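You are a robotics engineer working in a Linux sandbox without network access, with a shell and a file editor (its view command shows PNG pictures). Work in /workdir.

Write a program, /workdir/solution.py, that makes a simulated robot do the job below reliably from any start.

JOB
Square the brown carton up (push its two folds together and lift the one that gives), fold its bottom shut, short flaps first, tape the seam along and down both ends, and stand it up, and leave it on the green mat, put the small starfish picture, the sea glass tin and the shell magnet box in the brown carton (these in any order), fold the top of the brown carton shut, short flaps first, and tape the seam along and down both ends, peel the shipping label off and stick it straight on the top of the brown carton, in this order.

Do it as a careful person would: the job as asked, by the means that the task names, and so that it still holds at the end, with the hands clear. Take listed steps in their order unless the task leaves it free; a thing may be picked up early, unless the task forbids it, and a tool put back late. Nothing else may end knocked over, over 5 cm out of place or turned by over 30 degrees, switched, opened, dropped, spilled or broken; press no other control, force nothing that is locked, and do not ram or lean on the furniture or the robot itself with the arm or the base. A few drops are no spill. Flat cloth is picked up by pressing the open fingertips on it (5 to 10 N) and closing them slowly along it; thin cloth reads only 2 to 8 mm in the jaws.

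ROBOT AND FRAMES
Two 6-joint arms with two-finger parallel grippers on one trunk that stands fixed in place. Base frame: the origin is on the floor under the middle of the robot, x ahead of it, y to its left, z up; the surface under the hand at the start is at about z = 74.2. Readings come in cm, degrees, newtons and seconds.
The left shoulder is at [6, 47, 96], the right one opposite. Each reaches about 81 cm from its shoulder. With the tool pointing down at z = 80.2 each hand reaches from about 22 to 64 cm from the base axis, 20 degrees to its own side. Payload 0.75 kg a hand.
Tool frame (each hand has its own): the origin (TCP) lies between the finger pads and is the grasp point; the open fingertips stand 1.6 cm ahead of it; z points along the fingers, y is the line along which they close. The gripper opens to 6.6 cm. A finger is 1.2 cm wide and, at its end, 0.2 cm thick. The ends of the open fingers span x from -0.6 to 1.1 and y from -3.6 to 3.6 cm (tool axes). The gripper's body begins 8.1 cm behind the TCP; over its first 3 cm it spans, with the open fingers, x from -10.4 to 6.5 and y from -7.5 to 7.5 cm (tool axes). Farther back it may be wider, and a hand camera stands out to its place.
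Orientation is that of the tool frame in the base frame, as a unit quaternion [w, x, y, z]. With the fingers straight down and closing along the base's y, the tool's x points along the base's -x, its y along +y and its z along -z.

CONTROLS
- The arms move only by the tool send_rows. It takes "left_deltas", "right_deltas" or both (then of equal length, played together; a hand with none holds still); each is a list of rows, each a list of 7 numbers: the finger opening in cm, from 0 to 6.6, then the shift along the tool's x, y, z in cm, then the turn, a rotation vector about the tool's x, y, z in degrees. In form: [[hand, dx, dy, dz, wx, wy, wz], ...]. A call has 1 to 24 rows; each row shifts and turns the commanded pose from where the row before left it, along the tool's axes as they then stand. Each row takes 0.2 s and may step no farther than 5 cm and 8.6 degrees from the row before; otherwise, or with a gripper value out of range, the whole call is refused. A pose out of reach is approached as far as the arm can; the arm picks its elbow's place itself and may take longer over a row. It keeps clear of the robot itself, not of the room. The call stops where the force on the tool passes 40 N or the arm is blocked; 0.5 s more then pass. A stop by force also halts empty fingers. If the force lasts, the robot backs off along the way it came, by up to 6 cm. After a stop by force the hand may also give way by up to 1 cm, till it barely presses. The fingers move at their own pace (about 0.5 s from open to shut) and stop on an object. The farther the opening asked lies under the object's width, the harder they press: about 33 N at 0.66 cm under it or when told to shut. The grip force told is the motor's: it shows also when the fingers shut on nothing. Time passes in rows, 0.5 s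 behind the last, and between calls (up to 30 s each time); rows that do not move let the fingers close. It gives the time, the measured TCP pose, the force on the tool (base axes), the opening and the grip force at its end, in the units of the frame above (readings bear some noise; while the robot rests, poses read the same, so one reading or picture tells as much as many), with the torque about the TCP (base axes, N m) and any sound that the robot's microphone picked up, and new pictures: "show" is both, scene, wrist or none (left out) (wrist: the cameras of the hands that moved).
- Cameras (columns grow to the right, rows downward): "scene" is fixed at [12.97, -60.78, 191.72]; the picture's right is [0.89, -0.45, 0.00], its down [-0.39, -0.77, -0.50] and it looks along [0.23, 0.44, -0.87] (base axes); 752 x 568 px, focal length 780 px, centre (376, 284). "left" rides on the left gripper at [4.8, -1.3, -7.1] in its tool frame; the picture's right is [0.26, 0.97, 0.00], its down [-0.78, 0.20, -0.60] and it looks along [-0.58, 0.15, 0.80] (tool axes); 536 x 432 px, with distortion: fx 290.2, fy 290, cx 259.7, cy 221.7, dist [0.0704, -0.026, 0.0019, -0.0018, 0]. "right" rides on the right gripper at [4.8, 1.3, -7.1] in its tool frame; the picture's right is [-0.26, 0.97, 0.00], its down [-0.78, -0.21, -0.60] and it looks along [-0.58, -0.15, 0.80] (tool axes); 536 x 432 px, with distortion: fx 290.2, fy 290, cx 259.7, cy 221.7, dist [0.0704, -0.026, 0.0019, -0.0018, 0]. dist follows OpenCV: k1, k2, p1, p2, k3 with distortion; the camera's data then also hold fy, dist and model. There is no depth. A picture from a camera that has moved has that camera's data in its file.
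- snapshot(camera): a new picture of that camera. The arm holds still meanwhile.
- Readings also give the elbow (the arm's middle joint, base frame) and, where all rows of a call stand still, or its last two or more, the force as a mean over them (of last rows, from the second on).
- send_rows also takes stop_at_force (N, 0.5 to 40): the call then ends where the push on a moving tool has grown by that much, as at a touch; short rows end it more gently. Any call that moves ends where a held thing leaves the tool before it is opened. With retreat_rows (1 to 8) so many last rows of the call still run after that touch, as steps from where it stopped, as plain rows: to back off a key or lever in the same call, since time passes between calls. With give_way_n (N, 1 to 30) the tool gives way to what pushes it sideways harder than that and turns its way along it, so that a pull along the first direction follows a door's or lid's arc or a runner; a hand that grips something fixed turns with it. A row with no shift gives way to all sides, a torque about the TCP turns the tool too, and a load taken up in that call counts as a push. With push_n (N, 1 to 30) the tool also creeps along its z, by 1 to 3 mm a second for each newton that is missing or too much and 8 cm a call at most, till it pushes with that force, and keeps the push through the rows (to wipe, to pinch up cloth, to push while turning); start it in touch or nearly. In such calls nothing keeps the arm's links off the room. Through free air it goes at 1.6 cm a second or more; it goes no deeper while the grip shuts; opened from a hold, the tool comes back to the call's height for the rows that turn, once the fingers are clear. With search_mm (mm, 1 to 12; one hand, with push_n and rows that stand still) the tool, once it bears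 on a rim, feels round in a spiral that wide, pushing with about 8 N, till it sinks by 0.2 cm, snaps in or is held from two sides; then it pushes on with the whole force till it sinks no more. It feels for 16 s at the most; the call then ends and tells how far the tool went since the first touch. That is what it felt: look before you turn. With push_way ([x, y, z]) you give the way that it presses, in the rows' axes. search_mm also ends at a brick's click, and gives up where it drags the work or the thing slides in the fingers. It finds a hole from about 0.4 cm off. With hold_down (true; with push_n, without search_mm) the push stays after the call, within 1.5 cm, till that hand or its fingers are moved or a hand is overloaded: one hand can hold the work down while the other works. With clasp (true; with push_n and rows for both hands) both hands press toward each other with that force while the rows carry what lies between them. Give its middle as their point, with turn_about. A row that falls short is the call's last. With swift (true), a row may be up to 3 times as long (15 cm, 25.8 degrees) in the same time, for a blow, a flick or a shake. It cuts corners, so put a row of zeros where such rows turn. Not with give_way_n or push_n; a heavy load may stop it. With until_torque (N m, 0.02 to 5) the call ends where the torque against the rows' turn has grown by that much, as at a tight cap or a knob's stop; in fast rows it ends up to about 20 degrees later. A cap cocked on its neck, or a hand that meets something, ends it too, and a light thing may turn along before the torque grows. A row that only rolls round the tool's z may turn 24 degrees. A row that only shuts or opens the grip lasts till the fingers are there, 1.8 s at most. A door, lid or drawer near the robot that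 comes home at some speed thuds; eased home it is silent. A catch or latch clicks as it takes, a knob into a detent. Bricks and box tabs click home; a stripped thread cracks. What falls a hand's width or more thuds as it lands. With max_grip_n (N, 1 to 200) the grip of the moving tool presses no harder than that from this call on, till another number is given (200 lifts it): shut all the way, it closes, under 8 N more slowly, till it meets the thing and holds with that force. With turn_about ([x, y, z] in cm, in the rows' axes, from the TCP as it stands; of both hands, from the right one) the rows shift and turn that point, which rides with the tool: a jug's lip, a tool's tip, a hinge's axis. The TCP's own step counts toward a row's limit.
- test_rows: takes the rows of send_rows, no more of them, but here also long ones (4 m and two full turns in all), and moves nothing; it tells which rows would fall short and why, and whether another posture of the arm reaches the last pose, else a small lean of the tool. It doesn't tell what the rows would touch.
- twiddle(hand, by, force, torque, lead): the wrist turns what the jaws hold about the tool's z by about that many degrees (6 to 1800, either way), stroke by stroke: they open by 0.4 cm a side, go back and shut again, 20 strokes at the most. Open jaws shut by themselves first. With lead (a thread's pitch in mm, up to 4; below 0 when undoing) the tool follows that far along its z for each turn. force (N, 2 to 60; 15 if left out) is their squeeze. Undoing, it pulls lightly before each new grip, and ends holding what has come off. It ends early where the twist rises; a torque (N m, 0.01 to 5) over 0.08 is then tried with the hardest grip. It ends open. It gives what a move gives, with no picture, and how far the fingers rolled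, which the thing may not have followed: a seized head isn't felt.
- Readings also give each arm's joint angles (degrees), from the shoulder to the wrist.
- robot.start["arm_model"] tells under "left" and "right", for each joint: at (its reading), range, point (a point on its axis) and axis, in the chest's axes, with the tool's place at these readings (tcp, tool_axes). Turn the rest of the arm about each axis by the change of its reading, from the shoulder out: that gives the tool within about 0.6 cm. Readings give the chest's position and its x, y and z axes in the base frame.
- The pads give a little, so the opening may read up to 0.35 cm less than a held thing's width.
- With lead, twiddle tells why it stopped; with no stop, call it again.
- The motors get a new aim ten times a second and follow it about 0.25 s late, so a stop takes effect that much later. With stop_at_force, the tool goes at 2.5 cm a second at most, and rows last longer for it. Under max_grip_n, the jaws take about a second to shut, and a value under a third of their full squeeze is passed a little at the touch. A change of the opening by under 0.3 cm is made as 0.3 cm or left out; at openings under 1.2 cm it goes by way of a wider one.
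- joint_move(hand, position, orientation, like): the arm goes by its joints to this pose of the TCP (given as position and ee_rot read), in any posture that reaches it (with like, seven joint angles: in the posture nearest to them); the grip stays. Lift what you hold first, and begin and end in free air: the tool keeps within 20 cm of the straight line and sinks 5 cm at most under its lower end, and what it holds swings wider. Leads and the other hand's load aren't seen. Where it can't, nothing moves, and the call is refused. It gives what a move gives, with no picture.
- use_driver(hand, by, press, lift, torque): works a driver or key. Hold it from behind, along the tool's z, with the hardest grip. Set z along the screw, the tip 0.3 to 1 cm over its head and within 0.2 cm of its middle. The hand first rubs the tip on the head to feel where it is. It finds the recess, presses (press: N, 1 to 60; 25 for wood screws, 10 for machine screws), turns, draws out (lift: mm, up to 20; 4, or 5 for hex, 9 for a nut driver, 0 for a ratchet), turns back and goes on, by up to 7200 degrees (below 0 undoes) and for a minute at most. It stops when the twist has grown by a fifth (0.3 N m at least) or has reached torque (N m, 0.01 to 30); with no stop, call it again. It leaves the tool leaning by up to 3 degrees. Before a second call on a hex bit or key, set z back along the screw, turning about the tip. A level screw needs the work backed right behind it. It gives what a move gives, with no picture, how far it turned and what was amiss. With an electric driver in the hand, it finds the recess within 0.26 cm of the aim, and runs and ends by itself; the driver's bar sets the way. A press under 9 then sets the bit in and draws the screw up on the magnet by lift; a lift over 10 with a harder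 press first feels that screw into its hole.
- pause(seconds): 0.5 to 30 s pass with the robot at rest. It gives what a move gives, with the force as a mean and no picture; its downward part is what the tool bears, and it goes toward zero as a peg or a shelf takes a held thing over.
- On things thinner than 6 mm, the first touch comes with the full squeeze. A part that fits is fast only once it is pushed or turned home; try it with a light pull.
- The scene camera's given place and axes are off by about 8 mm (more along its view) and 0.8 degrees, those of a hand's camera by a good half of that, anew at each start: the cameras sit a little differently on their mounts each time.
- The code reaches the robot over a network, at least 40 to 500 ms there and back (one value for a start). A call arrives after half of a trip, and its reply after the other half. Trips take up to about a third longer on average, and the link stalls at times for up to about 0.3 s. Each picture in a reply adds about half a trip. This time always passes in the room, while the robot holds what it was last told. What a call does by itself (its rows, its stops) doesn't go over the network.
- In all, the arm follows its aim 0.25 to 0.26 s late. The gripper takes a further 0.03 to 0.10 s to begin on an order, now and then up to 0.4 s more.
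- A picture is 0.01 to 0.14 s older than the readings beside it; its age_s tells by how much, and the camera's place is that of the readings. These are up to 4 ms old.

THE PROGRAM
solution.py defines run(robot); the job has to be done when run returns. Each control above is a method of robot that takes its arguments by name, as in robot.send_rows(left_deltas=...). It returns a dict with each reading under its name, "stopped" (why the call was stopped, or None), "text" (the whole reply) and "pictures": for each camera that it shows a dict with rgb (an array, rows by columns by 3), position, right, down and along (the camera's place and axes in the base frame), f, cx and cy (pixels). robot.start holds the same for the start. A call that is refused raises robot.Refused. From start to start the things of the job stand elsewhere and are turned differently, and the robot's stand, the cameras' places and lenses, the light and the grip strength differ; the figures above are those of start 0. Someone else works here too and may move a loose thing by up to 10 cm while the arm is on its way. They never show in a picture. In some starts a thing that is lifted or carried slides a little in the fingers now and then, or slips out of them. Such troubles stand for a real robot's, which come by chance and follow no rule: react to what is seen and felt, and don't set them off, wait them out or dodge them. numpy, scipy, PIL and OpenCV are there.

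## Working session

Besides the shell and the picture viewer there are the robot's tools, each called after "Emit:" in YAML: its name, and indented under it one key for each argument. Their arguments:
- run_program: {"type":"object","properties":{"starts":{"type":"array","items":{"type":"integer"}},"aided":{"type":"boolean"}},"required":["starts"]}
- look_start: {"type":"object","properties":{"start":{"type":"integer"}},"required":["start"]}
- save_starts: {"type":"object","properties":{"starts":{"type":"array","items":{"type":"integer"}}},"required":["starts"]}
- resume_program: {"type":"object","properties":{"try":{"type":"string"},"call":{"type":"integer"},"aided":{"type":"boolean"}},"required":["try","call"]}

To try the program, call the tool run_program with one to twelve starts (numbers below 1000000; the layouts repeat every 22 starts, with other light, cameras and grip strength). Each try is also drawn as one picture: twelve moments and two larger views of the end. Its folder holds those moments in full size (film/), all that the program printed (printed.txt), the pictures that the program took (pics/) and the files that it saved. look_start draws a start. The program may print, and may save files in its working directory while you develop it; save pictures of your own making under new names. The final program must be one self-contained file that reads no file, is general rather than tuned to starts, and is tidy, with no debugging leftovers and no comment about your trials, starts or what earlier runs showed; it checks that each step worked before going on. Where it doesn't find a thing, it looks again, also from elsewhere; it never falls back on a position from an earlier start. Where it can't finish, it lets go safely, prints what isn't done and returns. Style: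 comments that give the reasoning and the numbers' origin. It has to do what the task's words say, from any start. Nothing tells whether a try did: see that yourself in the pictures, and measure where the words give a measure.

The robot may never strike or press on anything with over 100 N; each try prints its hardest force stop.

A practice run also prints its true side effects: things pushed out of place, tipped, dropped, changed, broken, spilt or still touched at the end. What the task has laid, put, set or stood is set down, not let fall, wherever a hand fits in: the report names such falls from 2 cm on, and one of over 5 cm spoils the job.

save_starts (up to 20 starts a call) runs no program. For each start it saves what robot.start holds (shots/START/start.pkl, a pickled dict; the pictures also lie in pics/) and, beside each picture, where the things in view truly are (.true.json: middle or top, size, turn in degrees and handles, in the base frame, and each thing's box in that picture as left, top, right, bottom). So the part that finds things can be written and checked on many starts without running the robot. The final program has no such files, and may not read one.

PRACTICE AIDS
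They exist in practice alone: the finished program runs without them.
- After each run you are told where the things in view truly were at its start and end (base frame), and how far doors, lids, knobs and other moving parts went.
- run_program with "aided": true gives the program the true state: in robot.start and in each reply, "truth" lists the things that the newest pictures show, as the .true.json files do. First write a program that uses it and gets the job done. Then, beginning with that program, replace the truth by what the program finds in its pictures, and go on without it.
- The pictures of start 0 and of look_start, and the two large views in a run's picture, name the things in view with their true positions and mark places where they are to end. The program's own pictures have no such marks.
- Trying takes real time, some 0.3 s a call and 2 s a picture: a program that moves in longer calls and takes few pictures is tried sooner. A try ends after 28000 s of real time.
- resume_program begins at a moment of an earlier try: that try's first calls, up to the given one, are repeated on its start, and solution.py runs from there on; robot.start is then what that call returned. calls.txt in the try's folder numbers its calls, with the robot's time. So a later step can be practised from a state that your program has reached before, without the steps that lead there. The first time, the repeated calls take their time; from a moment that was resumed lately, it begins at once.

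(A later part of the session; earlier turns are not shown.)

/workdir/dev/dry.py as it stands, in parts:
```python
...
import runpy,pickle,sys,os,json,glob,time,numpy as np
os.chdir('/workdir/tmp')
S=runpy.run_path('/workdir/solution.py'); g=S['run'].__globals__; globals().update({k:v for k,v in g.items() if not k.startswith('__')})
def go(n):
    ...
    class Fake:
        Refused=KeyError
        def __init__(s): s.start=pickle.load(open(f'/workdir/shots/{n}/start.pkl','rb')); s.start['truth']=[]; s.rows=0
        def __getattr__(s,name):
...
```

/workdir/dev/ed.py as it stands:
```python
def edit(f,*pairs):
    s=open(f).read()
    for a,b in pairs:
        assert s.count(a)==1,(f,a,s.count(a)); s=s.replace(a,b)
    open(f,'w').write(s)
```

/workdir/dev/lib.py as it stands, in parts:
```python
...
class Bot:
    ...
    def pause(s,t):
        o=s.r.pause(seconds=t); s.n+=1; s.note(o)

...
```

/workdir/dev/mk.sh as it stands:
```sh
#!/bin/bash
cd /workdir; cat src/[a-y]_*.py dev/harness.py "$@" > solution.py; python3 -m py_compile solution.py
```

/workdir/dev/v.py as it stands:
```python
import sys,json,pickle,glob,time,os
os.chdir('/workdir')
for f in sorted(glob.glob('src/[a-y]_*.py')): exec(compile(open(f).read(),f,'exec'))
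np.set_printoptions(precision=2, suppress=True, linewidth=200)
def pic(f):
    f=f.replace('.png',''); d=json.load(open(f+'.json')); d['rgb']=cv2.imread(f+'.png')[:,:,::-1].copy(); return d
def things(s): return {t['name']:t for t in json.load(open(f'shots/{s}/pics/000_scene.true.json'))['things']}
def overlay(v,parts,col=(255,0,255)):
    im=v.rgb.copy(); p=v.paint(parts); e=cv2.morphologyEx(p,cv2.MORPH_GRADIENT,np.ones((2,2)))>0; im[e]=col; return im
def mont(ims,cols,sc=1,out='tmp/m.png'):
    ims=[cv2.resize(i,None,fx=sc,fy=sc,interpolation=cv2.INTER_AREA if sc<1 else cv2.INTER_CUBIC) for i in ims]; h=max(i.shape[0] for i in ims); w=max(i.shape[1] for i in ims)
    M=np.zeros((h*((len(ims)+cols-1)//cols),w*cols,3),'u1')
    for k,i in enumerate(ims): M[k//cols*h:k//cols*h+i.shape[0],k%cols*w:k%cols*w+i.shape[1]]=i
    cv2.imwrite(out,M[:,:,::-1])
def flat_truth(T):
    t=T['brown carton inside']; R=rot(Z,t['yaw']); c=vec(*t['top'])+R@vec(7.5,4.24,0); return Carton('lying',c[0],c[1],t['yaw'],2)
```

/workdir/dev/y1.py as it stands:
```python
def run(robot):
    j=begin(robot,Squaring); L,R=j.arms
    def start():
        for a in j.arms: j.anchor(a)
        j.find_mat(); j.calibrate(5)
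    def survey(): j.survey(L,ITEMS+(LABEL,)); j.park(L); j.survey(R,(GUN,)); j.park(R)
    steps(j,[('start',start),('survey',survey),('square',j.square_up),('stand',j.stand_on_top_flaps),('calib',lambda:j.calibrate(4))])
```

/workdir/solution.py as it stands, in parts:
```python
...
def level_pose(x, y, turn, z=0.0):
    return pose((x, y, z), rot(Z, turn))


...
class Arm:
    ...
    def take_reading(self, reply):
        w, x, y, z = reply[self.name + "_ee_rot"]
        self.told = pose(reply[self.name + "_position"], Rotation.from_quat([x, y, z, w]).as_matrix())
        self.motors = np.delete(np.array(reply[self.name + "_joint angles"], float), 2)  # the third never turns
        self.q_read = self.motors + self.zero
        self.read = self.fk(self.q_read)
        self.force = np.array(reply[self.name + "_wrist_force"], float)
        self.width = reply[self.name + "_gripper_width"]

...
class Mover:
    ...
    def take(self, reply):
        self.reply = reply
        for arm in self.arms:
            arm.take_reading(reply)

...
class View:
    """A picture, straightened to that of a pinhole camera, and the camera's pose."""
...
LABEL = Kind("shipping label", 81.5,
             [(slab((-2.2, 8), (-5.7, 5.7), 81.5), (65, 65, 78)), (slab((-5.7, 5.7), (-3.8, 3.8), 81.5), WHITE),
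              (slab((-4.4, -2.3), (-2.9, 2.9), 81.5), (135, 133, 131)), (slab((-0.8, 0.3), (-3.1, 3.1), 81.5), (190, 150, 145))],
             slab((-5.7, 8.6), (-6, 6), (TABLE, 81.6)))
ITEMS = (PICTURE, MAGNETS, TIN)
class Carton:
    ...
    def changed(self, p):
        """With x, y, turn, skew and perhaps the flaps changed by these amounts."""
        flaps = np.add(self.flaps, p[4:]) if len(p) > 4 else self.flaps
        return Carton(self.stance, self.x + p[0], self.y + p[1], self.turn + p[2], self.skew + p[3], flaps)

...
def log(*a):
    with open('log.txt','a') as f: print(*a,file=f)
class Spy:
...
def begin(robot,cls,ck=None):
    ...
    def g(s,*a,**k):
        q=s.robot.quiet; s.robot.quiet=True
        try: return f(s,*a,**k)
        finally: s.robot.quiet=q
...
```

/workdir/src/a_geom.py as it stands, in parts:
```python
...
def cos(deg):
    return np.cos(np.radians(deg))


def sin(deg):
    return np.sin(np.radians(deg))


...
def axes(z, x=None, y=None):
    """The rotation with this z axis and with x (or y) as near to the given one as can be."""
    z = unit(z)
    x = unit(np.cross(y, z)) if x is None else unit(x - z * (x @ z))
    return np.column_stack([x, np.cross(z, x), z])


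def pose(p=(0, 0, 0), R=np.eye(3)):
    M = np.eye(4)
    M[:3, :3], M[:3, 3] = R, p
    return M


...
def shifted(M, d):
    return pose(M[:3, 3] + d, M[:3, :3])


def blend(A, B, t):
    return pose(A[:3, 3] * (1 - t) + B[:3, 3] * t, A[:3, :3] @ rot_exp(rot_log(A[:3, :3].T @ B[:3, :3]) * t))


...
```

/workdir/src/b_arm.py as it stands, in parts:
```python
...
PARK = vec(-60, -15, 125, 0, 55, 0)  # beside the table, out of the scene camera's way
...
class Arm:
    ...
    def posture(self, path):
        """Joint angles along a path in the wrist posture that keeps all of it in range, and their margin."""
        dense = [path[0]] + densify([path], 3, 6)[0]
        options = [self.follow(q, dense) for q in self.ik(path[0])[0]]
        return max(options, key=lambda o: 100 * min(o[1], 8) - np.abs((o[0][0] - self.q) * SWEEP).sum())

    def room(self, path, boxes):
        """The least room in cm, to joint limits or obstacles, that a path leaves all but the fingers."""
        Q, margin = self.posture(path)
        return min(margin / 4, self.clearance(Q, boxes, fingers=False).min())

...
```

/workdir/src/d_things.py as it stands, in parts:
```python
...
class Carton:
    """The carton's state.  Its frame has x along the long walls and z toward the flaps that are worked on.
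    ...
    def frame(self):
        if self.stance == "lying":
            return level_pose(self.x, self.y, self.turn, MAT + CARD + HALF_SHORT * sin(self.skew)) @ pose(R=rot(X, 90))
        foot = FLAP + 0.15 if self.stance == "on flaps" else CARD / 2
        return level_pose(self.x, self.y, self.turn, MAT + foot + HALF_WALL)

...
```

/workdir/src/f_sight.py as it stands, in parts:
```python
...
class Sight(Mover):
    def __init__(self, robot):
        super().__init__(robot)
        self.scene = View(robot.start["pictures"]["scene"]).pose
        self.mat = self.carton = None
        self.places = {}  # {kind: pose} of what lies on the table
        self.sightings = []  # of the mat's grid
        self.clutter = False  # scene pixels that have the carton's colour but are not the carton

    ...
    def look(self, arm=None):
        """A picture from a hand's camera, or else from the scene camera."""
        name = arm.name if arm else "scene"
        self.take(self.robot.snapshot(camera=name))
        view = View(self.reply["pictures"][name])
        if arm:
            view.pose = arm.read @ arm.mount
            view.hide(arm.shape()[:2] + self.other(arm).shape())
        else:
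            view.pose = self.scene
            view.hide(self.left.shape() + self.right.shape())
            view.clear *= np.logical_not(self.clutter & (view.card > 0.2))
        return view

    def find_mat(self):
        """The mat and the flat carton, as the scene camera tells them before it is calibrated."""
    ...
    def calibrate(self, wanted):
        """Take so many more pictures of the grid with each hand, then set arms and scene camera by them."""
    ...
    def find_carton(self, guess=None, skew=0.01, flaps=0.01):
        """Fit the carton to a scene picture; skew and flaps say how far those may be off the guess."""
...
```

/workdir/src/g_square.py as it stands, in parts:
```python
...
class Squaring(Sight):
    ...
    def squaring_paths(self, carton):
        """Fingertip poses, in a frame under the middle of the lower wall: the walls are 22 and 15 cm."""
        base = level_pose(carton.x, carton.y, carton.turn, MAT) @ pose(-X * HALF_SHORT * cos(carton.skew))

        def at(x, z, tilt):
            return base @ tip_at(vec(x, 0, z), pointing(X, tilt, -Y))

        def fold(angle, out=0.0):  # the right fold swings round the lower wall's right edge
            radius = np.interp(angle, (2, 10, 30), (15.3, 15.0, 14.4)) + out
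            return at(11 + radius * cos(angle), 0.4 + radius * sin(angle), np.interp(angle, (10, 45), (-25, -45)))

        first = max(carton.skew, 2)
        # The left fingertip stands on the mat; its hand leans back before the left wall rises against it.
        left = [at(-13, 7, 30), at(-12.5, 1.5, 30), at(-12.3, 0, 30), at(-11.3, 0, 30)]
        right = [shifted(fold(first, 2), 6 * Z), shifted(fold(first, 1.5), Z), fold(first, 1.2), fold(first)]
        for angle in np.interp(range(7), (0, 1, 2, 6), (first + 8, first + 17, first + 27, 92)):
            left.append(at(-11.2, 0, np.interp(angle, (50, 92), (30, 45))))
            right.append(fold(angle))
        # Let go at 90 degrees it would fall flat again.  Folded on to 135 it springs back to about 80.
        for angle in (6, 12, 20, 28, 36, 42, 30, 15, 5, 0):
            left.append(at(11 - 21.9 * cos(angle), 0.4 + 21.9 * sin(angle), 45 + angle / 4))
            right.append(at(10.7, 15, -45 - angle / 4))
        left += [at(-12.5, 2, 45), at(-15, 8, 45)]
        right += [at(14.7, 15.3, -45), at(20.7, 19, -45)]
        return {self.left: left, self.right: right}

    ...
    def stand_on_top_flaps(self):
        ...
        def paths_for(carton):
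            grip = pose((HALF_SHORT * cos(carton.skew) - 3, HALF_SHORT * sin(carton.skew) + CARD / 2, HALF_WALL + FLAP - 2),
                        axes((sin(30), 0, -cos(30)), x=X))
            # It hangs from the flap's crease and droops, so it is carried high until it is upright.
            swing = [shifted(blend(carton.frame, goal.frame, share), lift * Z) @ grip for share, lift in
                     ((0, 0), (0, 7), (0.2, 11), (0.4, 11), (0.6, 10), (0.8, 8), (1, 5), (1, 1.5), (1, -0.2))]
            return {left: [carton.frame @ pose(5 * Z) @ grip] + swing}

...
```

```bash
cd /workdir; cat > tmp/k1.py <<'E'
exec(open('/workdir/dev/v.py').read())
L=Arm('left'); L.q=PARK
def path(c,goal,yaw,dx,sx=1):
    grip=pose((7.5*cos(78)+dx,7.5,10.25),axes((sin(yaw),0,-cos(yaw)),x=X*sx))
    return [c.frame@pose(5*Z)@grip]+[shifted(blend(c.frame,goal.frame,s),l*Z)@grip for s,l in ((0,0),(0,7),(0.2,11),(0.4,11),(0.6,10),(0.8,8),(1,5),(1,0))]
c=Carton('lying',44,-2.5,-100,78)
for sx in (1,-1):
  for gx,gy,t in ((40,-4,-52),(43.8,-4,-52),(40,-4,-45),(43.8,-4,-45),(42,-4,-60)):
    goal=Carton('on flaps',gx,gy,t,78); print(sx,(gx,gy,t),end=' ')
    for yaw,dx in ((10,-3),(20,-3),(30,-3),(40,-3),(20,0),(30,0),(40,0)):
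        P=path(c,goal,yaw,dx,sx); print('%.0f/%.0f'%(L.posture(P)[1],L.room(P,[])),end=' ')
    print()
print(L.posture(path(c,goal,30,-3,-1))[0][::4].round())
E
python3 tmp/k1.py
```

```text
1 (40, -4, -52) -6/-2 -6/-2 -7/-2 -9/-2 -6/-2 -7/-2 -8/-2 
1 (43.8, -4, -52) -18/-4 -7/-2 -9/-2 -12/-3 -14/-4 -8/-2 -11/-3 
1 (40, -4, -45) -4/-1 -2/-0 1/0 3/1 -3/-1 -1/-0 2/1 
1 (43.8, -4, -45) -13/-3 -4/-1 -3/-1 -2/-0 -10/-3 -4/-1 -3/-1 
1 (42, -4, -60) -17/-4 -10/-2 -14/-3 -21/-5 -14/-3 -13/-3 -18/-5 
-1 (40, -4, -52) -6/-2 11/1 27/1 10/1 -3/-1 15/1 13/1 
-1 (43.8, -4, -52) -18/-4 -1/-0 17/1 10/1 -14/-4 3/1 13/1 
-1 (40, -4, -45) -2/-0 15/1 27/1 10/1 2/0 19/1 13/1 
-1 (43.8, -4, -45) -13/-3 4/1 21/1 10/1 -10/-3 7/1 13/1 
-1 (42, -4, -60) -17/-4 -1/-0 16/1 10/1 -14/-3 3/1 13/1 
[[  76.   35.  123. -141.   72.   76.]
 [  69.   29.  119. -147.   62.   73.]
 [  69.   16.  111. -125.   40.   59.]
 [  66.   13.   97.  -80.   30.   26.]
 [  60.   17.   82.  -37.   36.   -4.]
 [  54.   24.   67.  -12.   49.  -16.]
 [  47.   33.   53.    4.   62.  -17.]]
```

```bash
cd /workdir; sed -i 's/axes((sin(30), 0, -cos(30)), x=X))/axes((sin(30), 0, -cos(30)), x=-X))/' src/g_square.py; dev/mk.sh dev/y1.py; M=10 C=1.1 timeout 500 python3 dev/dry.py 0 1 2 3 4 5 6 7 8 9 10 11 12 13 14 15 16 17 18 19
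```

```text
0 2s cpu == end call 46 t 131 square_up.l:8/2.2 stand_on_top_f.l:27/0.3
1 2s cpu == end call 47 t 130 square_up.l:10/2.5
2 2s cpu == end call 48 t 132 
3 2s cpu == end call 47 t 131 square_up.l:3/2.2
4 2s cpu == end call 48 t 132 square_up.l:12/0.5
5 2s cpu == end call 47 t 130 square_up.l:15/1.1
6 2s cpu == end call 47 t 131 
7 2s cpu == end call 47 t 131 square_up.l:9/1.6
8 2s cpu == end call 46 t 129 square_up.l:8/2.5 stand_on_top_f.l:27/0.3
9 2s cpu == end call 48 t 132 
10 2s cpu == end call 47 t 130 
11 2s cpu == end call 47 t 131 
12 2s cpu == end call 47 t 132 square_up.l:7/1.4
13 2s cpu == end call 47 t 131 
14 2s cpu == end call 47 t 130 
15 2s cpu == end call 47 t 130 square_up.l:7/0.3 stand_on_top_f.l:17/0.3
16 2s cpu == end call 47 t 131 
17 2s cpu == end call 46 t 129 stand_on_top_f.l:17/0.3
18 2s cpu == end call 48 t 132 
19 2s cpu == end call 48 t 133 
```

Emit:
run_program:
  starts: [0,7,9,13]
  aided: true

```text
start 0: the program ran to its end; ended at 13 s after 6 calls; force stops 0; side effects: none; picture: runs/043_start0/film.png
truly, at the start (base frame, cm): brown carton middle [41.6, -6.6, 74.4], turned -109.0 degrees; green mat top [42.8, -1.5, 74.2], turned -90.0 degrees; small starfish picture middle [30.9, 25.2, 75.6], turned -174.0 degrees; brown carton inside top [37.6, -5.3, 82.0], turned -109.0 degrees; sea glass tin middle [45.2, 34.5, 75.8], turned -127.0 degrees; shell magnet box middle [35.5, 41.8, 75.6], turned -58.0 degrees; shipping label middle [62.9, 25.7, 81.5], turned -67.0 degrees; brown carton left bottom flap middle [34.9, -0.7, 75.0], turned to 0.0 degrees (shut 90.0, open 0.0); brown carton front bottom flap middle [33.4, -3.9, 74.4], turned to 0.0 degrees (shut 90.0, open 0.0); brown carton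 left wall middle [42.7, -3.3, 75.0], turned to 2.0 degrees (shut 90.0, open 0.0); brown carton back bottom flap middle [28.6, -18.1, 75.3], turned to 0.0 degrees (shut 90.0, open 0.0); brown carton back wall middle [36.8, -20.8, 75.3], turned to 178.0 degrees (shut 90.0, open 0.0); brown carton left top flap middle [50.5, -5.9, 75.0], turned to 0.0 degrees (shut 90.0, open 0.0); brown carton front top flap middle [49.8, -9.4, 74.4], turned to 0.0 degrees (shut 90.0, open 0.0); brown carton right bottom flap middle [27.8, -21.5, 74.6], turned to -0.0 degrees (shut 90.0, open 0.0); brown carton right wall middle [35.6, -24.2, 74.6], turned to 2.0 degrees (shut 90.0, open 0.0)
truly, at the end (base frame, cm): brown carton middle [41.6, -6.6, 74.4], turned -109.0 degrees; green mat top [42.8, -1.5, 74.2], turned -90.0 degrees; small starfish picture middle [30.9, 25.2, 75.6], turned -174.0 degrees; brown carton inside top [37.6, -5.3, 82.0], turned -109.0 degrees; sea glass tin middle [45.2, 34.5, 75.8], turned -127.0 degrees; shell magnet box middle [35.5, 41.8, 75.6], turned -58.0 degrees; shipping label middle [62.9, 25.7, 81.5], turned -67.0 degrees
truly, parts that move: brown carton left bottom flap turns from 90 (shut) to 0 (open) degrees: 0 at the start, 0 to 0 on the way, 0 at the end; brown carton front bottom flap turns from 90 (shut) to 0 (open) degrees: 0 at the start, 0 to 0 on the way, 0 at the end; brown carton left wall turns from 90 (shut) to 0 (open) degrees: 2 at the start, 2 to 2 on the way, 2 at the end; brown carton back bottom flap turns from 90 (shut) to 0 (open) degrees: 0 at the start, 0 to 0 on the way, 0 at the end; brown carton back wall turns from 90 (shut) to 0 (open) degrees: 178 at the start, 178 to 178 on the way, 178 at the end; brown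 carton left top flap turns from 90 (shut) to 0 (open) degrees: 0 at the start, 0 to 0 on the way, 0 at the end; brown carton front top flap turns from 90 (shut) to 0 (open) degrees: 0 at the start, 0 to 0 on the way, 0 at the end; brown carton right bottom flap turns from 90 (shut) to 0 (open) degrees: -0 at the start, -0 to -0 on the way, -0 at the end

start 7: the program ran to its end; ended at 13 s after 6 calls; force stops 0; side effects: none; picture: runs/043_start7/film.png
truly, at the start (base frame, cm): brown carton middle [47.6, -3.5, 74.4], turned -98.0 degrees; green mat top [47.8, -6.5, 74.2], turned -90.0 degrees; small starfish picture middle [34.0, 24.7, 75.6], turned -88.0 degrees; brown carton inside top [43.4, -2.9, 82.0], turned -98.0 degrees; sea glass tin middle [33.1, 36.7, 75.8], turned 51.0 degrees; shell magnet box middle [43.6, 24.9, 75.6], turned -105.0 degrees; shipping label middle [67.3, 18.4, 81.5], turned -74.0 degrees; brown carton left bottom flap middle [39.9, 1.1, 75.0], turned to 0.0 degrees (shut 90.0, open 0.0); brown carton back bottom flap middle [37.0, -17.1, 75.3], turned to 0.0 degrees (shut 90.0, open 0.0); brown carton front bottom flap middle [39.0, -2.3, 74.4], turned to 0.0 degrees (shut 90.0, open 0.0); brown carton right bottom flap middle [36.9, -20.7, 74.6], turned to -0.0 degrees (shut 90.0, open 0.0); brown carton left wall middle [48.1, 0.0, 75.0], turned to 2.0 degrees (shut 90.0, open 0.0); brown carton back wall middle [45.5, -18.3, 75.3], turned to 178.0 degrees (shut 90.0, open 0.0); brown carton right wall middle [45.0, -21.8, 74.6], turned to 2.0 degrees (shut 90.0, open 0.0); brown carton left top flap middle [56.2, -1.1, 75.0], turned to 0.0 degrees (shut 90.0, open 0.0); label feeder middle [69.8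, 19.1, 77.7], turned -74.0 degrees
truly, at the end (base frame, cm): brown carton middle [47.6, -3.5, 74.4], turned -98.0 degrees; green mat top [47.8, -6.5, 74.2], turned -90.0 degrees; small starfish picture middle [34.0, 24.7, 75.6], turned -88.0 degrees; brown carton inside top [43.4, -2.9, 82.0], turned -98.0 degrees; sea glass tin middle [33.1, 36.7, 75.8], turned 51.0 degrees; shell magnet box middle [43.6, 24.9, 75.6], turned -105.0 degrees; shipping label middle [67.3, 18.4, 81.5], turned -74.0 degrees
truly, parts that move: brown carton left bottom flap turns from 90 (shut) to 0 (open) degrees: 0 at the start, 0 to 0 on the way, 0 at the end; brown carton back bottom flap turns from 90 (shut) to 0 (open) degrees: 0 at the start, 0 to 0 on the way, 0 at the end; brown carton front bottom flap turns from 90 (shut) to 0 (open) degrees: 0 at the start, 0 to 0 on the way, 0 at the end; brown carton right bottom flap turns from 90 (shut) to 0 (open) degrees: -0 at the start, -0 to -0 on the way, -0 at the end; brown carton left wall turns from 90 (shut) to 0 (open) degrees: 2 at the start, 2 to 2 on the way, 2 at the end; brown carton back wall turns from 90 (shut) to 0 (open) degrees: 178 at the start, 178 to 178 on the way, 178 at the end; brown carton right wall turns from 90 (shut) to 0 (open) degrees: 2 at the start, 2 to 2 on the way, 2 at the end; brown carton left top flap turns from 90 (shut) to 0 (open) degrees: 0 at the start, 0 to 0 on the way, 0 at the end

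start 9: the program ran to its end; ended at 14 s after 6 calls; force stops 0; side effects: none; picture: runs/043_start9/film.png
truly, at the start (base frame, cm): brown carton middle [39.0, 5.4, 74.4], turned -100.0 degrees; green mat top [37.8, -1.5, 74.2], turned -90.0 degrees; small starfish picture middle [23.9, 28.3, 75.6], turned 3.0 degrees; brown carton inside top [34.9, 6.1, 82.0], turned -100.0 degrees; sea glass tin middle [33.1, 40.5, 75.8], turned 101.0 degrees; shell magnet box middle [52.8, 42.5, 75.6], turned 115.0 degrees; shipping label middle [48.2, 29.4, 81.5], turned -91.0 degrees; brown carton front bottom flap middle [30.5, 6.9, 74.4], turned to 0.0 degrees (shut 90.0, open 0.0); brown carton back bottom flap middle [27.9, -7.9, 75.3], turned to 0.0 degrees (shut 90.0, open 0.0); brown carton left bottom flap middle [31.5, 10.3, 75.0], turned to 0.0 degrees (shut 90.0, open 0.0); brown carton back wall middle [36.4, -9.4, 75.3], turned to 178.0 degrees (shut 90.0, open 0.0); brown carton left wall middle [39.6, 8.9, 75.0], turned to 2.0 degrees (shut 90.0, open 0.0); brown carton right bottom flap middle [27.7, -11.4, 74.6], turned to -0.0 degrees (shut 90.0, open 0.0); label feeder middle [50.8, 29.3, 77.7], turned -91.0 degrees; brown carton right wall middle [35.8, -12.8, 74.6], turned to 2.0 degrees (shut 90.0, open 0.0); brown carton front top flap middle [47.5, 3.9, 74.4], turned to 0.0 degrees (shut 90.0, open 0.0)
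truly, at the end (base frame, cm): brown carton middle [39.0, 5.4, 74.4], turned -100.0 degrees; green mat top [37.8, -1.5, 74.2], turned -90.0 degrees; small starfish picture middle [23.9, 28.3, 75.6], turned 3.0 degrees; brown carton inside top [34.9, 6.1, 82.0], turned -100.0 degrees; sea glass tin middle [33.1, 40.5, 75.8], turned 101.0 degrees; shell magnet box middle [52.8, 42.5, 75.6], turned 115.0 degrees; shipping label middle [48.2, 29.4, 81.5], turned -91.0 degrees
truly, parts that move: brown carton front bottom flap turns from 90 (shut) to 0 (open) degrees: 0 at the start, 0 to 0 on the way, 0 at the end; brown carton back bottom flap turns from 90 (shut) to 0 (open) degrees: 0 at the start, 0 to 0 on the way, 0 at the end; brown carton left bottom flap turns from 90 (shut) to 0 (open) degrees: 0 at the start, 0 to 0 on the way, 0 at the end; brown carton back wall turns from 90 (shut) to 0 (open) degrees: 178 at the start, 178 to 178 on the way, 178 at the end; brown carton left wall turns from 90 (shut) to 0 (open) degrees: 2 at the start, 2 to 2 on the way, 2 at the end; brown carton right bottom flap turns from 90 (shut) to 0 (open) degrees: -0 at the start, -0 to -0 on the way, -0 at the end; brown carton right wall turns from 90 (shut) to 0 (open) degrees: 2 at the start, 2 to 2 on the way, 2 at the end; brown carton front top flap turns from 90 (shut) to 0 (open) degrees: 0 at the start, 0 to 0 on the way, 0 at the end

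start 13: the program ran to its end; ended at 13 s after 6 calls; force stops 0; side effects: none; picture: runs/043_start13/film.png
truly, at the start (base frame, cm): brown carton middle [38.5, 3.3, 74.4], turned -83.0 degrees; green mat top [37.8, -1.5, 74.2], turned -90.0 degrees; small starfish picture middle [36.7, 28.8, 75.6], turned 48.0 degrees; brown carton inside top [34.3, 2.8, 82.0], turned -83.0 degrees; sea glass tin middle [24.5, 46.6, 75.8], turned 160.0 degrees; shell magnet box middle [37.8, 42.9, 75.6], turned 3.0 degrees; shipping label middle [54.4, 30.7, 81.5], turned -97.0 degrees; brown carton left bottom flap middle [29.9, 5.7, 75.0], turned to 0.0 degrees (shut 90.0, open 0.0); brown carton front bottom flap middle [30.0, 2.2, 74.4], turned to 0.0 degrees (shut 90.0, open 0.0); brown carton left wall middle [38.1, 6.7, 75.0], turned to 2.0 degrees (shut 90.0, open 0.0); brown carton back bottom flap middle [31.8, -12.7, 75.3], turned to 0.0 degrees (shut 90.0, open 0.0); brown carton back wall middle [40.3, -11.6, 75.3], turned to 178.0 degrees (shut 90.0, open 0.0); brown carton left top flap middle [46.3, 7.7, 75.0], turned to 0.0 degrees (shut 90.0, open 0.0); brown carton front top flap middle [47.1, 4.3, 74.4], turned to 0.0 degrees (shut 90.0, open 0.0); label feeder middle [57.0, 30.4, 77.7], turned -97.0 degrees; brown carton back top flap middle [48.9, -10.6, 75.3], turned to 0.0 degrees (shut 90.0, open 0.0)
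truly, at the end (base frame, cm): green mat top [37.8, -1.5, 74.2], turned -90.0 degrees; small starfish picture middle [36.7, 28.8, 75.6], turned 48.0 degrees; brown carton inside top [34.3, 2.8, 82.0], turned -83.0 degrees; sea glass tin middle [24.5, 46.6, 75.8], turned 160.0 degrees; shell magnet box middle [37.8, 42.9, 75.6], turned 3.0 degrees; shipping label middle [54.4, 30.7, 81.5], turned -97.0 degrees
truly, parts that move: brown carton left bottom flap turns from 90 (shut) to 0 (open) degrees: 0 at the start, 0 to 0 on the way, 0 at the end; brown carton front bottom flap turns from 90 (shut) to 0 (open) degrees: 0 at the start, 0 to 0 on the way, 0 at the end; brown carton left wall turns from 90 (shut) to 0 (open) degrees: 2 at the start, 2 to 2 on the way, 2 at the end; brown carton back bottom flap turns from 90 (shut) to 0 (open) degrees: 0 at the start, 0 to 0 on the way, 0 at the end; brown carton back wall turns from 90 (shut) to 0 (open) degrees: 178 at the start, 178 to 178 on the way, 178 at the end; brown carton left top flap turns from 90 (shut) to 0 (open) degrees: 0 at the start, 0 to 0 on the way, 0 at the end; brown carton front top flap turns from 90 (shut) to 0 (open) degrees: 0 at the start, 0 to 0 on the way, 0 at the end; brown carton back top flap turns from 90 (shut) to 0 (open) degrees: 0 at the start, 0 to 0 on the way, 0 at the end
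```

```bash
cd /workdir; tail -12 runs/043_start0/log.txt | cut -c1-200
```

```text
== start call 0 t 0
  File "solution.py", line 328, in take
    arm.take_reading(reply)
    ~~~~~~~~~~~~~~~~^^^^^^^
  File "solution.py", line 161, in take_reading
    w, x, y, z = reply[self.name + "_ee_rot"]
                 ~~~~~^^^^^^^^^^^^^^^^^^^^^^^
KeyError: 'left_ee_rot'
```

```bash
cd /workdir; python3 - <<'E'
import sys; sys.path.insert(0,'/workdir/dev')
from ed import edit
edit('src/f_sight.py',
('''        self.take(self.robot.snapshot(camera=name))
        view = View(self.reply["pictures"][name])
''','''        self.take(self.robot.pause(seconds=0.5))
        view = View(self.robot.snapshot(camera=name)["pictures"][name])
'''))
E
cat > tmp/smoke.py <<'E'
import runpy,pickle,sys,os,json,glob,time,numpy as np
os.chdir('/workdir/tmp'); S=runpy.run_path('/workdir/solution.py'); g=S['run'].__globals__; globals().update({k:v for k,v in g.items() if not k.startswith('__')})
def pic(f):
    f=f.replace('.png',''); d=json.load(open(f+'.json')); d['rgb']=cv2.imread(f+'.png')[:,:,::-1].copy(); return d
open('log.txt','w')
for n in (7,10,12,13,14,2):
    T=json.load(open(f'/workdir/shots/{n}/pics/000_scene.true.json'))['things']; sc=pic(sorted(glob.glob(f'/workdir/runs/040_start{n}/pics/*scene.png'))[1])
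    class Fake:
        Refused=KeyError
        def __init__(s): s.start=pickle.load(open(f'/workdir/shots/{n}/start.pkl','rb')); s.start['truth']=T
        def __getattr__(s,name):
            def f(**k):
                o=dict(s.start); o['text']=''; o['stopped']=None; o['pictures']={**o['pictures'],'scene':sc}
                for a in j.arms: o[a.name+'_joint angles']=np.insert(a.q-a.zero,2,0)
                return o
            return f
    j=begin(Fake(),Squaring); j.robot.quiet=True; j.find_mat(); log(n,'mat',j.mat[:2,3]-j.robot.tr['green mat']['top'][:2])
    j.mat=level_pose(*j.robot.tr['green mat']['top'][:2],0); j.sightings=[(j.left,)]; g['calibrate']=lambda a,s,m:(m,s); j.grid_views=lambda a:[]; j.calibrate(1)
    j.find_carton(j.carton.changed((7,-6,10,0)),skew=20)
    if n==2:
        try: j.survey(j.left,ITEMS+(LABEL,))
        except Trouble as e: print(e)
print(''.join(l for l in open('log.txt') if not l.startswith('    T'))[:3000])
E
dev/mk.sh dev/y1.py; timeout 400 python3 tmp/smoke.py
```

```text
Traceback (most recent call last):
  File "/workdir/tmp/smoke.py", line 17, in <module>
    j=begin(Fake(),Squaring); j.robot.quiet=True; j.find_mat(); log(n,'mat',j.mat[:2,3]-j.robot.tr['green mat']['top'][:2])
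                                                  ~~~~~~~~~~^^
  File "/workdir/solution.py", line 1186, in h
    try: r=f(s,*a,**k)
           ~^^^^^^^^^^
  File "/workdir/solution.py", line 856, in find_mat
    self.travel(arm, posture)
    ~~~~~~~~~~~^^^^^^^^^^^^^^
  File "/workdir/solution.py", line 1178, in g
    try: return f(s,*a,**k)
                ~^^^^^^^^^^
  File "/workdir/solution.py", line 444, in travel
    self.play({arm: Q[keep[1:] + [len(Q) - 1]]})
    ~~~~~~~~~^^^^^^^^^^^^^^^^^^^^^^^^^^^^^^^^^^^
  File "/workdir/solution.py", line 358, in play
    split = densify([[arm.sent, arm.command(tracks[arm][k])] for arm in arms], 4.9, 8.4)
  File "/workdir/solution.py", line 96, in densify
    n = max(steps_between(p[i], p[i + 1], step, turn) for p in paths)
  File "/workdir/solution.py", line 96, in <genexpr>
    n = max(steps_between(p[i], p[i + 1], step, turn) for p in paths)
            ~~~~~~~~~~~~~^^^^^^^^^^^^^^^^^^^^^^^^^^^^
  File "/workdir/solution.py", line 88, in steps_between
    far, angle = norm(A[:3, 3] - B[:3, 3]), norm(rot_log(A[:3, :3].T @ B[:3, :3]))
                      ~^^^^^^^
TypeError: 'NoneType' object is not subscriptable
```

```bash
cd /workdir; sed -i 's/j.robot.quiet=True; j.find_mat()/j.robot.quiet=True; [j.anchor(a) for a in j.arms]; j.find_mat()/' tmp/smoke.py; timeout 500 python3 tmp/smoke.py 2>&1 | tail -40 | cut -c1-170
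```

```text
the starfish picture was not found
   carton [47.3 -11.3] turn -98.5 skew 2 [0 0 0 0] err [0.7 -0.3] turn -0.5 skew 0 agree 0.93 misfit 8911 cpu 0.8
7 mat [ 0.7 -0.8]
   calib [1, 0] mat [0. 0.] 0.0 [0. 0. 0. 0. 0. 0.] [0. 0. 0. 0. 0. 0.]
   carton [46.4 -11.0] turn -97.7 skew 4 [0 0 0 0] err [-0.1 -0.1] turn 0.3 skew 2 agree 0.98 misfit 1304 cpu 3.1
   carton [46.4 -11.1] turn -97.8 skew 4 [0 0 0 0] err [-0.2 -0.2] turn 0.2 skew 2 agree 0.98 misfit 1289 cpu 0.3
   carton [49.6 -10.3] turn -95.1 skew 2 [0 0 0 0] err [3.1 -1.5] turn 0.9 skew 0 agree 0.97 misfit 1516 cpu 0.5
10 mat [ 3.1 -1.3]
   calib [1, 0] mat [0. 0.] 0.0 [0. 0. 0. 0. 0. 0.] [0. 0. 0. 0. 0. 0.]
   carton [46.5 -9.0] turn -95.6 skew 2 [0 0 0 0] err [0.0 -0.2] turn 0.4 skew -0 agree 0.97 misfit 647 cpu 2.1
   carton [46.4 -9.0] turn -95.6 skew 2 [0 0 0 0] err [0.0 -0.3] turn 0.4 skew -0 agree 0.97 misfit 715 cpu 0.3
   carton [47.0 -13.4] turn -92.2 skew 2 [0 0 0 0] err [-1.9 -1.5] turn -0.2 skew 0 agree 0.98 misfit 6698 cpu 0.5
12 mat [-1.9 -0.9]
   calib [1, 0] mat [0. 0.] 0.0 [0. 0. 0. 0. 0. 0.] [0. 0. 0. 0. 0. 0.]
   carton [48.9 -12.4] turn -92.0 skew 2 [0 0 0 0] err [0.0 -0.5] turn 0.0 skew 0 agree 0.98 misfit 1309 cpu 2.7
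   carton [48.9 -12.3] turn -91.9 skew 3 [0 0 0 0] err [-0.0 -0.4] turn 0.1 skew 1 agree 0.98 misfit 1363 cpu 0.5
   carton [38.1 -2.5] turn -83.8 skew 2 [0 0 0 0] err [-1.3 1.7] turn -0.8 skew 0 agree 0.95 misfit 1879 cpu 0.9
13 mat [-1.3  1.9]
   calib [1, 0] mat [0. 0.] 0.0 [0. 0. 0. 0. 0. 0.] [0. 0. 0. 0. 0. 0.]
   carton [39.4 -4.3] turn -83.2 skew 3 [0 0 0 0] err [-0.0 -0.1] turn -0.2 skew 1 agree 0.98 misfit 576 cpu 2.2
   carton [39.4 -4.2] turn -83.3 skew 3 [0 0 0 0] err [-0.0 -0.0] turn -0.3 skew 1 agree 0.97 misfit 589 cpu 0.4
   carton [39.7 -8.6] turn -93.2 skew 2 [0 0 0 0] err [0.3 2.2] turn -0.2 skew 0 agree 0.98 misfit 4158 cpu 0.8
14 mat [0.2 2.3]
   calib [1, 0] mat [0. 0.] 0.0 [0. 0. 0. 0. 0. 0.] [0. 0. 0. 0. 0. 0.]
   carton [39.4 -10.9] turn -93.0 skew 3 [0 0 0 0] err [0.0 -0.2] turn 0.0 skew 1 agree 0.98 misfit 1731 cpu 3.4
   carton [39.4 -11.0] turn -92.9 skew 4 [0 0 0 0] err [0.0 -0.2] turn 0.1 skew 2 agree 0.98 misfit 1765 cpu 0.3
   carton [42.2 -0.6] turn -108.7 skew 2 [0 0 0 0] err [0.4 -0.1] turn 0.3 skew 0 agree 0.97 misfit 7269 cpu 0.8
2 mat [ 0.5 -0.2]
   calib [1, 0] mat [0. 0.] 0.0 [0. 0. 0. 0. 0. 0.] [0. 0. 0. 0. 0. 0.]
   carton [41.7 -0.5] turn -109.0 skew 4 [0 0 0 0] err [-0.1 -0.1] turn -0.0 skew 2 agree 0.97 misfit 1920 cpu 3.6
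   carton [41.6 -0.6] turn -109.0 skew 4 [0 0 0 0] err [-0.1 -0.1] turn 0.0 skew 2 agree 0.98 misfit 1777 cpu 0.6
   spot starfish picture none 0.52
   spot shell magnet box 0.72 [50.5 34.1] 64 err [8.9 2.3] 108
   spot sea glass tin 0.84 [32.7 49.5] -7 err [-29.6   5.9] -54
   spot shipping label none 0.59
   spot starfish picture none 0.52
   spot shell magnet box 0.72 [65.8 38.4] 94 err [24.2  6.6] 138
   spot sea glass tin 0.84 [42.7 43. ] 7 err [-19.6  -0.6] -40
   spot shipping label none 0.59
   spot starfish picture no
```

```bash
cd /workdir; sed -i 's/first = max(carton.skew, 2)/first = carton.skew if carton.skew > 8 else 2/' src/g_square.py; dev/mk.sh dev/y1.py; timeout 100 python3 dev/dry.py 0
```

```text
0 2s cpu == end call 46 t 131 stand_on_top_f.l:27/0.3
```

Emit:
run_program:
  starts: [0,9]
  aided: true

```text
start 0: the program ran to its end; ended at 294 s after 127 calls; force stops 0; side effects: none; picture: runs/044_start0/film.png
truly, at the start (base frame, cm): brown carton middle [41.6, -6.6, 74.4], turned -109.0 degrees; green mat top [42.8, -1.5, 74.2], turned -90.0 degrees; small starfish picture middle [30.9, 25.2, 75.6], turned -174.0 degrees; brown carton inside top [37.6, -5.3, 82.0], turned -109.0 degrees; sea glass tin middle [45.2, 34.5, 75.8], turned -127.0 degrees; shell magnet box middle [35.5, 41.8, 75.6], turned -58.0 degrees; shipping label middle [62.9, 25.7, 81.5], turned -67.0 degrees; brown carton left bottom flap middle [34.9, -0.7, 75.0], turned to 0.0 degrees (shut 90.0, open 0.0); brown carton front bottom flap middle [33.4, -3.9, 74.4], turned to 0.0 degrees (shut 90.0, open 0.0); brown carton left wall middle [42.7, -3.3, 75.0], turned to 2.0 degrees (shut 90.0, open 0.0); brown carton back bottom flap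 middle [28.6, -18.1, 75.3], turned to 0.0 degrees (shut 90.0, open 0.0); brown carton back wall middle [36.8, -20.8, 75.3], turned to 178.0 degrees (shut 90.0, open 0.0); brown carton left top flap middle [50.5, -5.9, 75.0], turned to 0.0 degrees (shut 90.0, open 0.0); brown carton front top flap middle [49.8, -9.4, 74.4], turned to 0.0 degrees (shut 90.0, open 0.0); brown carton right bottom flap middle [27.8, -21.5, 74.6], turned to -0.0 degrees (shut 90.0, open 0.0); brown carton right wall middle [35.6, -24.2, 74.6], turned to 2.0 degrees (shut 90.0, open 0.0)
truly, at the end (base frame, cm): brown carton middle [41.9, 0.7, 74.4], turned -101.0 degrees; small starfish picture middle [30.9, 25.2, 75.6], turned -174.0 degrees; sea glass tin middle [45.2, 34.5, 75.8], turned -127.0 degrees; shell magnet box middle [35.5, 41.8, 75.6], turned -58.0 degrees; shipping label middle [62.9, 25.7, 81.5], turned -67.0 degrees; brown carton back bottom flap middle [32.6, -1.7, 89.2], turned to 0.0 degrees (shut 90.0, open 0.0); brown carton back wall middle [41.1, -3.4, 89.2], turned to 105.9 degrees (shut 90.0, open 0.0); brown carton left bottom flap middle [35.5, 11.2, 81.8], turned to 0.0 degrees (shut 90.0, open 0.0); brown carton right bottom flap middle [31.3, -10.8, 81.7], turned to 0.1 degrees (shut 90.0, open 0.0); brown carton front bottom flap middle [33.4, 2.3, 74.4], turned to 0.1 degrees (shut 90.0, open 0.0); brown carton right wall middle [39.4, -12.3, 81.7], turned to 74.1 degrees (shut 90.0, open 0.0); brown carton back top flap middle [49.6, -5.0, 89.2], turned to 0.0 degrees (shut 90.0, open 0.0); brown carton left top flap middle [51.7, 8.1, 81.8], turned to 0.0 degrees (shut 90.0, open 0.0); brown carton right top flap middle [47.5, -13.9, 81.7], turned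 to 0.1 degrees (shut 90.0, open 0.0); brown carton front top flap middle [50.3, -0.9, 74.4], turned to 0.1 degrees (shut 90.0, open 0.0)
truly, parts that move: brown carton left bottom flap turns from 90 (shut) to 0 (open) degrees: 0 at the start, 0 to 0 on the way, 0 at the end; brown carton front bottom flap turns from 90 (shut) to 0 (open) degrees: 0 at the start, 0 to 0.1 on the way, 0.1 at the end; brown carton left wall turns from 90 (shut) to 0 (open) degrees: 2 at the start, 2 to 125.7 on the way, 74.1 at the end; brown carton back bottom flap turns from 90 (shut) to 0 (open) degrees: 0 at the start, 0 to 0 on the way, 0 at the end; brown carton back wall turns from 90 (shut) to 0 (open) degrees: 178 at the start, 54.3 to 178 on the way, 105.9 at the end; brown carton left top flap turns from 90 (shut) to 0 (open) degrees: 0 at the start, 0 to 0 on the way, 0 at the end; brown carton front top flap turns from 90 (shut) to 0 (open) degrees: 0 at the start, 0 to 0.1 on the way, 0.1 at the end; brown carton right bottom flap turns from 90 (shut) to 0 (open) degrees: -0 at the start, -0 to 0.1 on the way, 0.1 at the end

start 9: the program ran to its end; ended at 541 s after 202 calls; force stops 0; side effects: none; picture: runs/044_start9/film.png
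truly, at the start (base frame, cm): brown carton middle [39.0, 5.4, 74.4], turned -100.0 degrees; green mat top [37.8, -1.5, 74.2], turned -90.0 degrees; small starfish picture middle [23.9, 28.3, 75.6], turned 3.0 degrees; brown carton inside top [34.9, 6.1, 82.0], turned -100.0 degrees; sea glass tin middle [33.1, 40.5, 75.8], turned 101.0 degrees; shell magnet box middle [52.8, 42.5, 75.6], turned 115.0 degrees; shipping label middle [48.2, 29.4, 81.5], turned -91.0 degrees; brown carton front bottom flap middle [30.5, 6.9, 74.4], turned to 0.0 degrees (shut 90.0, open 0.0); brown carton back bottom flap middle [27.9, -7.9, 75.3], turned to 0.0 degrees (shut 90.0, open 0.0); brown carton left bottom flap middle [31.5, 10.3, 75.0], turned to 0.0 degrees (shut 90.0, open 0.0); brown carton back wall middle [36.4, -9.4, 75.3], turned to 178.0 degrees (shut 90.0, open 0.0); brown carton left wall middle [39.6, 8.9, 75.0], turned to 2.0 degrees (shut 90.0, open 0.0); brown carton right bottom flap middle [27.7, -11.4, 74.6], turned to -0.0 degrees (shut 90.0, open 0.0); label feeder middle [50.8, 29.3, 77.7], turned -91.0 degrees; brown carton right wall middle [35.8, -12.8, 74.6], turned to 2.0 degrees (shut 90.0, open 0.0); brown carton front top flap middle [47.5, 3.9, 74.4], turned to 0.0 degrees (shut 90.0, open 0.0)
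truly, at the end (base frame, cm): brown carton middle [33.2, -7.3, 86.6], turned -52.0 degrees; small starfish picture middle [23.9, 28.3, 75.6], turned 3.0 degrees; brown carton inside top [39.3, -2.6, 90.8], turned -52.0 degrees; sea glass tin middle [33.1, 40.5, 75.8], turned 101.0 degrees; shell magnet box middle [52.8, 42.5, 75.6], turned 115.0 degrees; shipping label middle [48.2, 29.4, 81.5], turned -91.0 degrees
truly, parts that move: brown carton front bottom flap turns from 90 (shut) to 0 (open) degrees: 0 at the start, 0 to 0.1 on the way, 0.1 at the end; brown carton back bottom flap turns from 90 (shut) to 0 (open) degrees: 0 at the start, -1.6 to 0.7 on the way, -0.1 at the end; brown carton left bottom flap turns from 90 (shut) to 0 (open) degrees: 0 at the start, 0 to 0 on the way, 0 at the end; brown carton back wall turns from 90 (shut) to 0 (open) degrees: 178 at the start, 54.1 to 178 on the way, 105.1 at the end; brown carton left wall turns from 90 (shut) to 0 (open) degrees: 2 at the start, 2 to 125.9 on the way, 74.9 at the end; brown carton right bottom flap turns from 90 (shut) to 0 (open) degrees: -0 at the start, -0 to -0 on the way, -0 at the end; brown carton right wall turns from 90 (shut) to 0 (open) degrees: 2 at the start, 2 to 125.9 on the way, 74.9 at the end; brown carton front top flap turns from 90 (shut) to 0 (open) degrees: 0 at the start, 0 to 0.3 on the way, 0.3 at the end
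```

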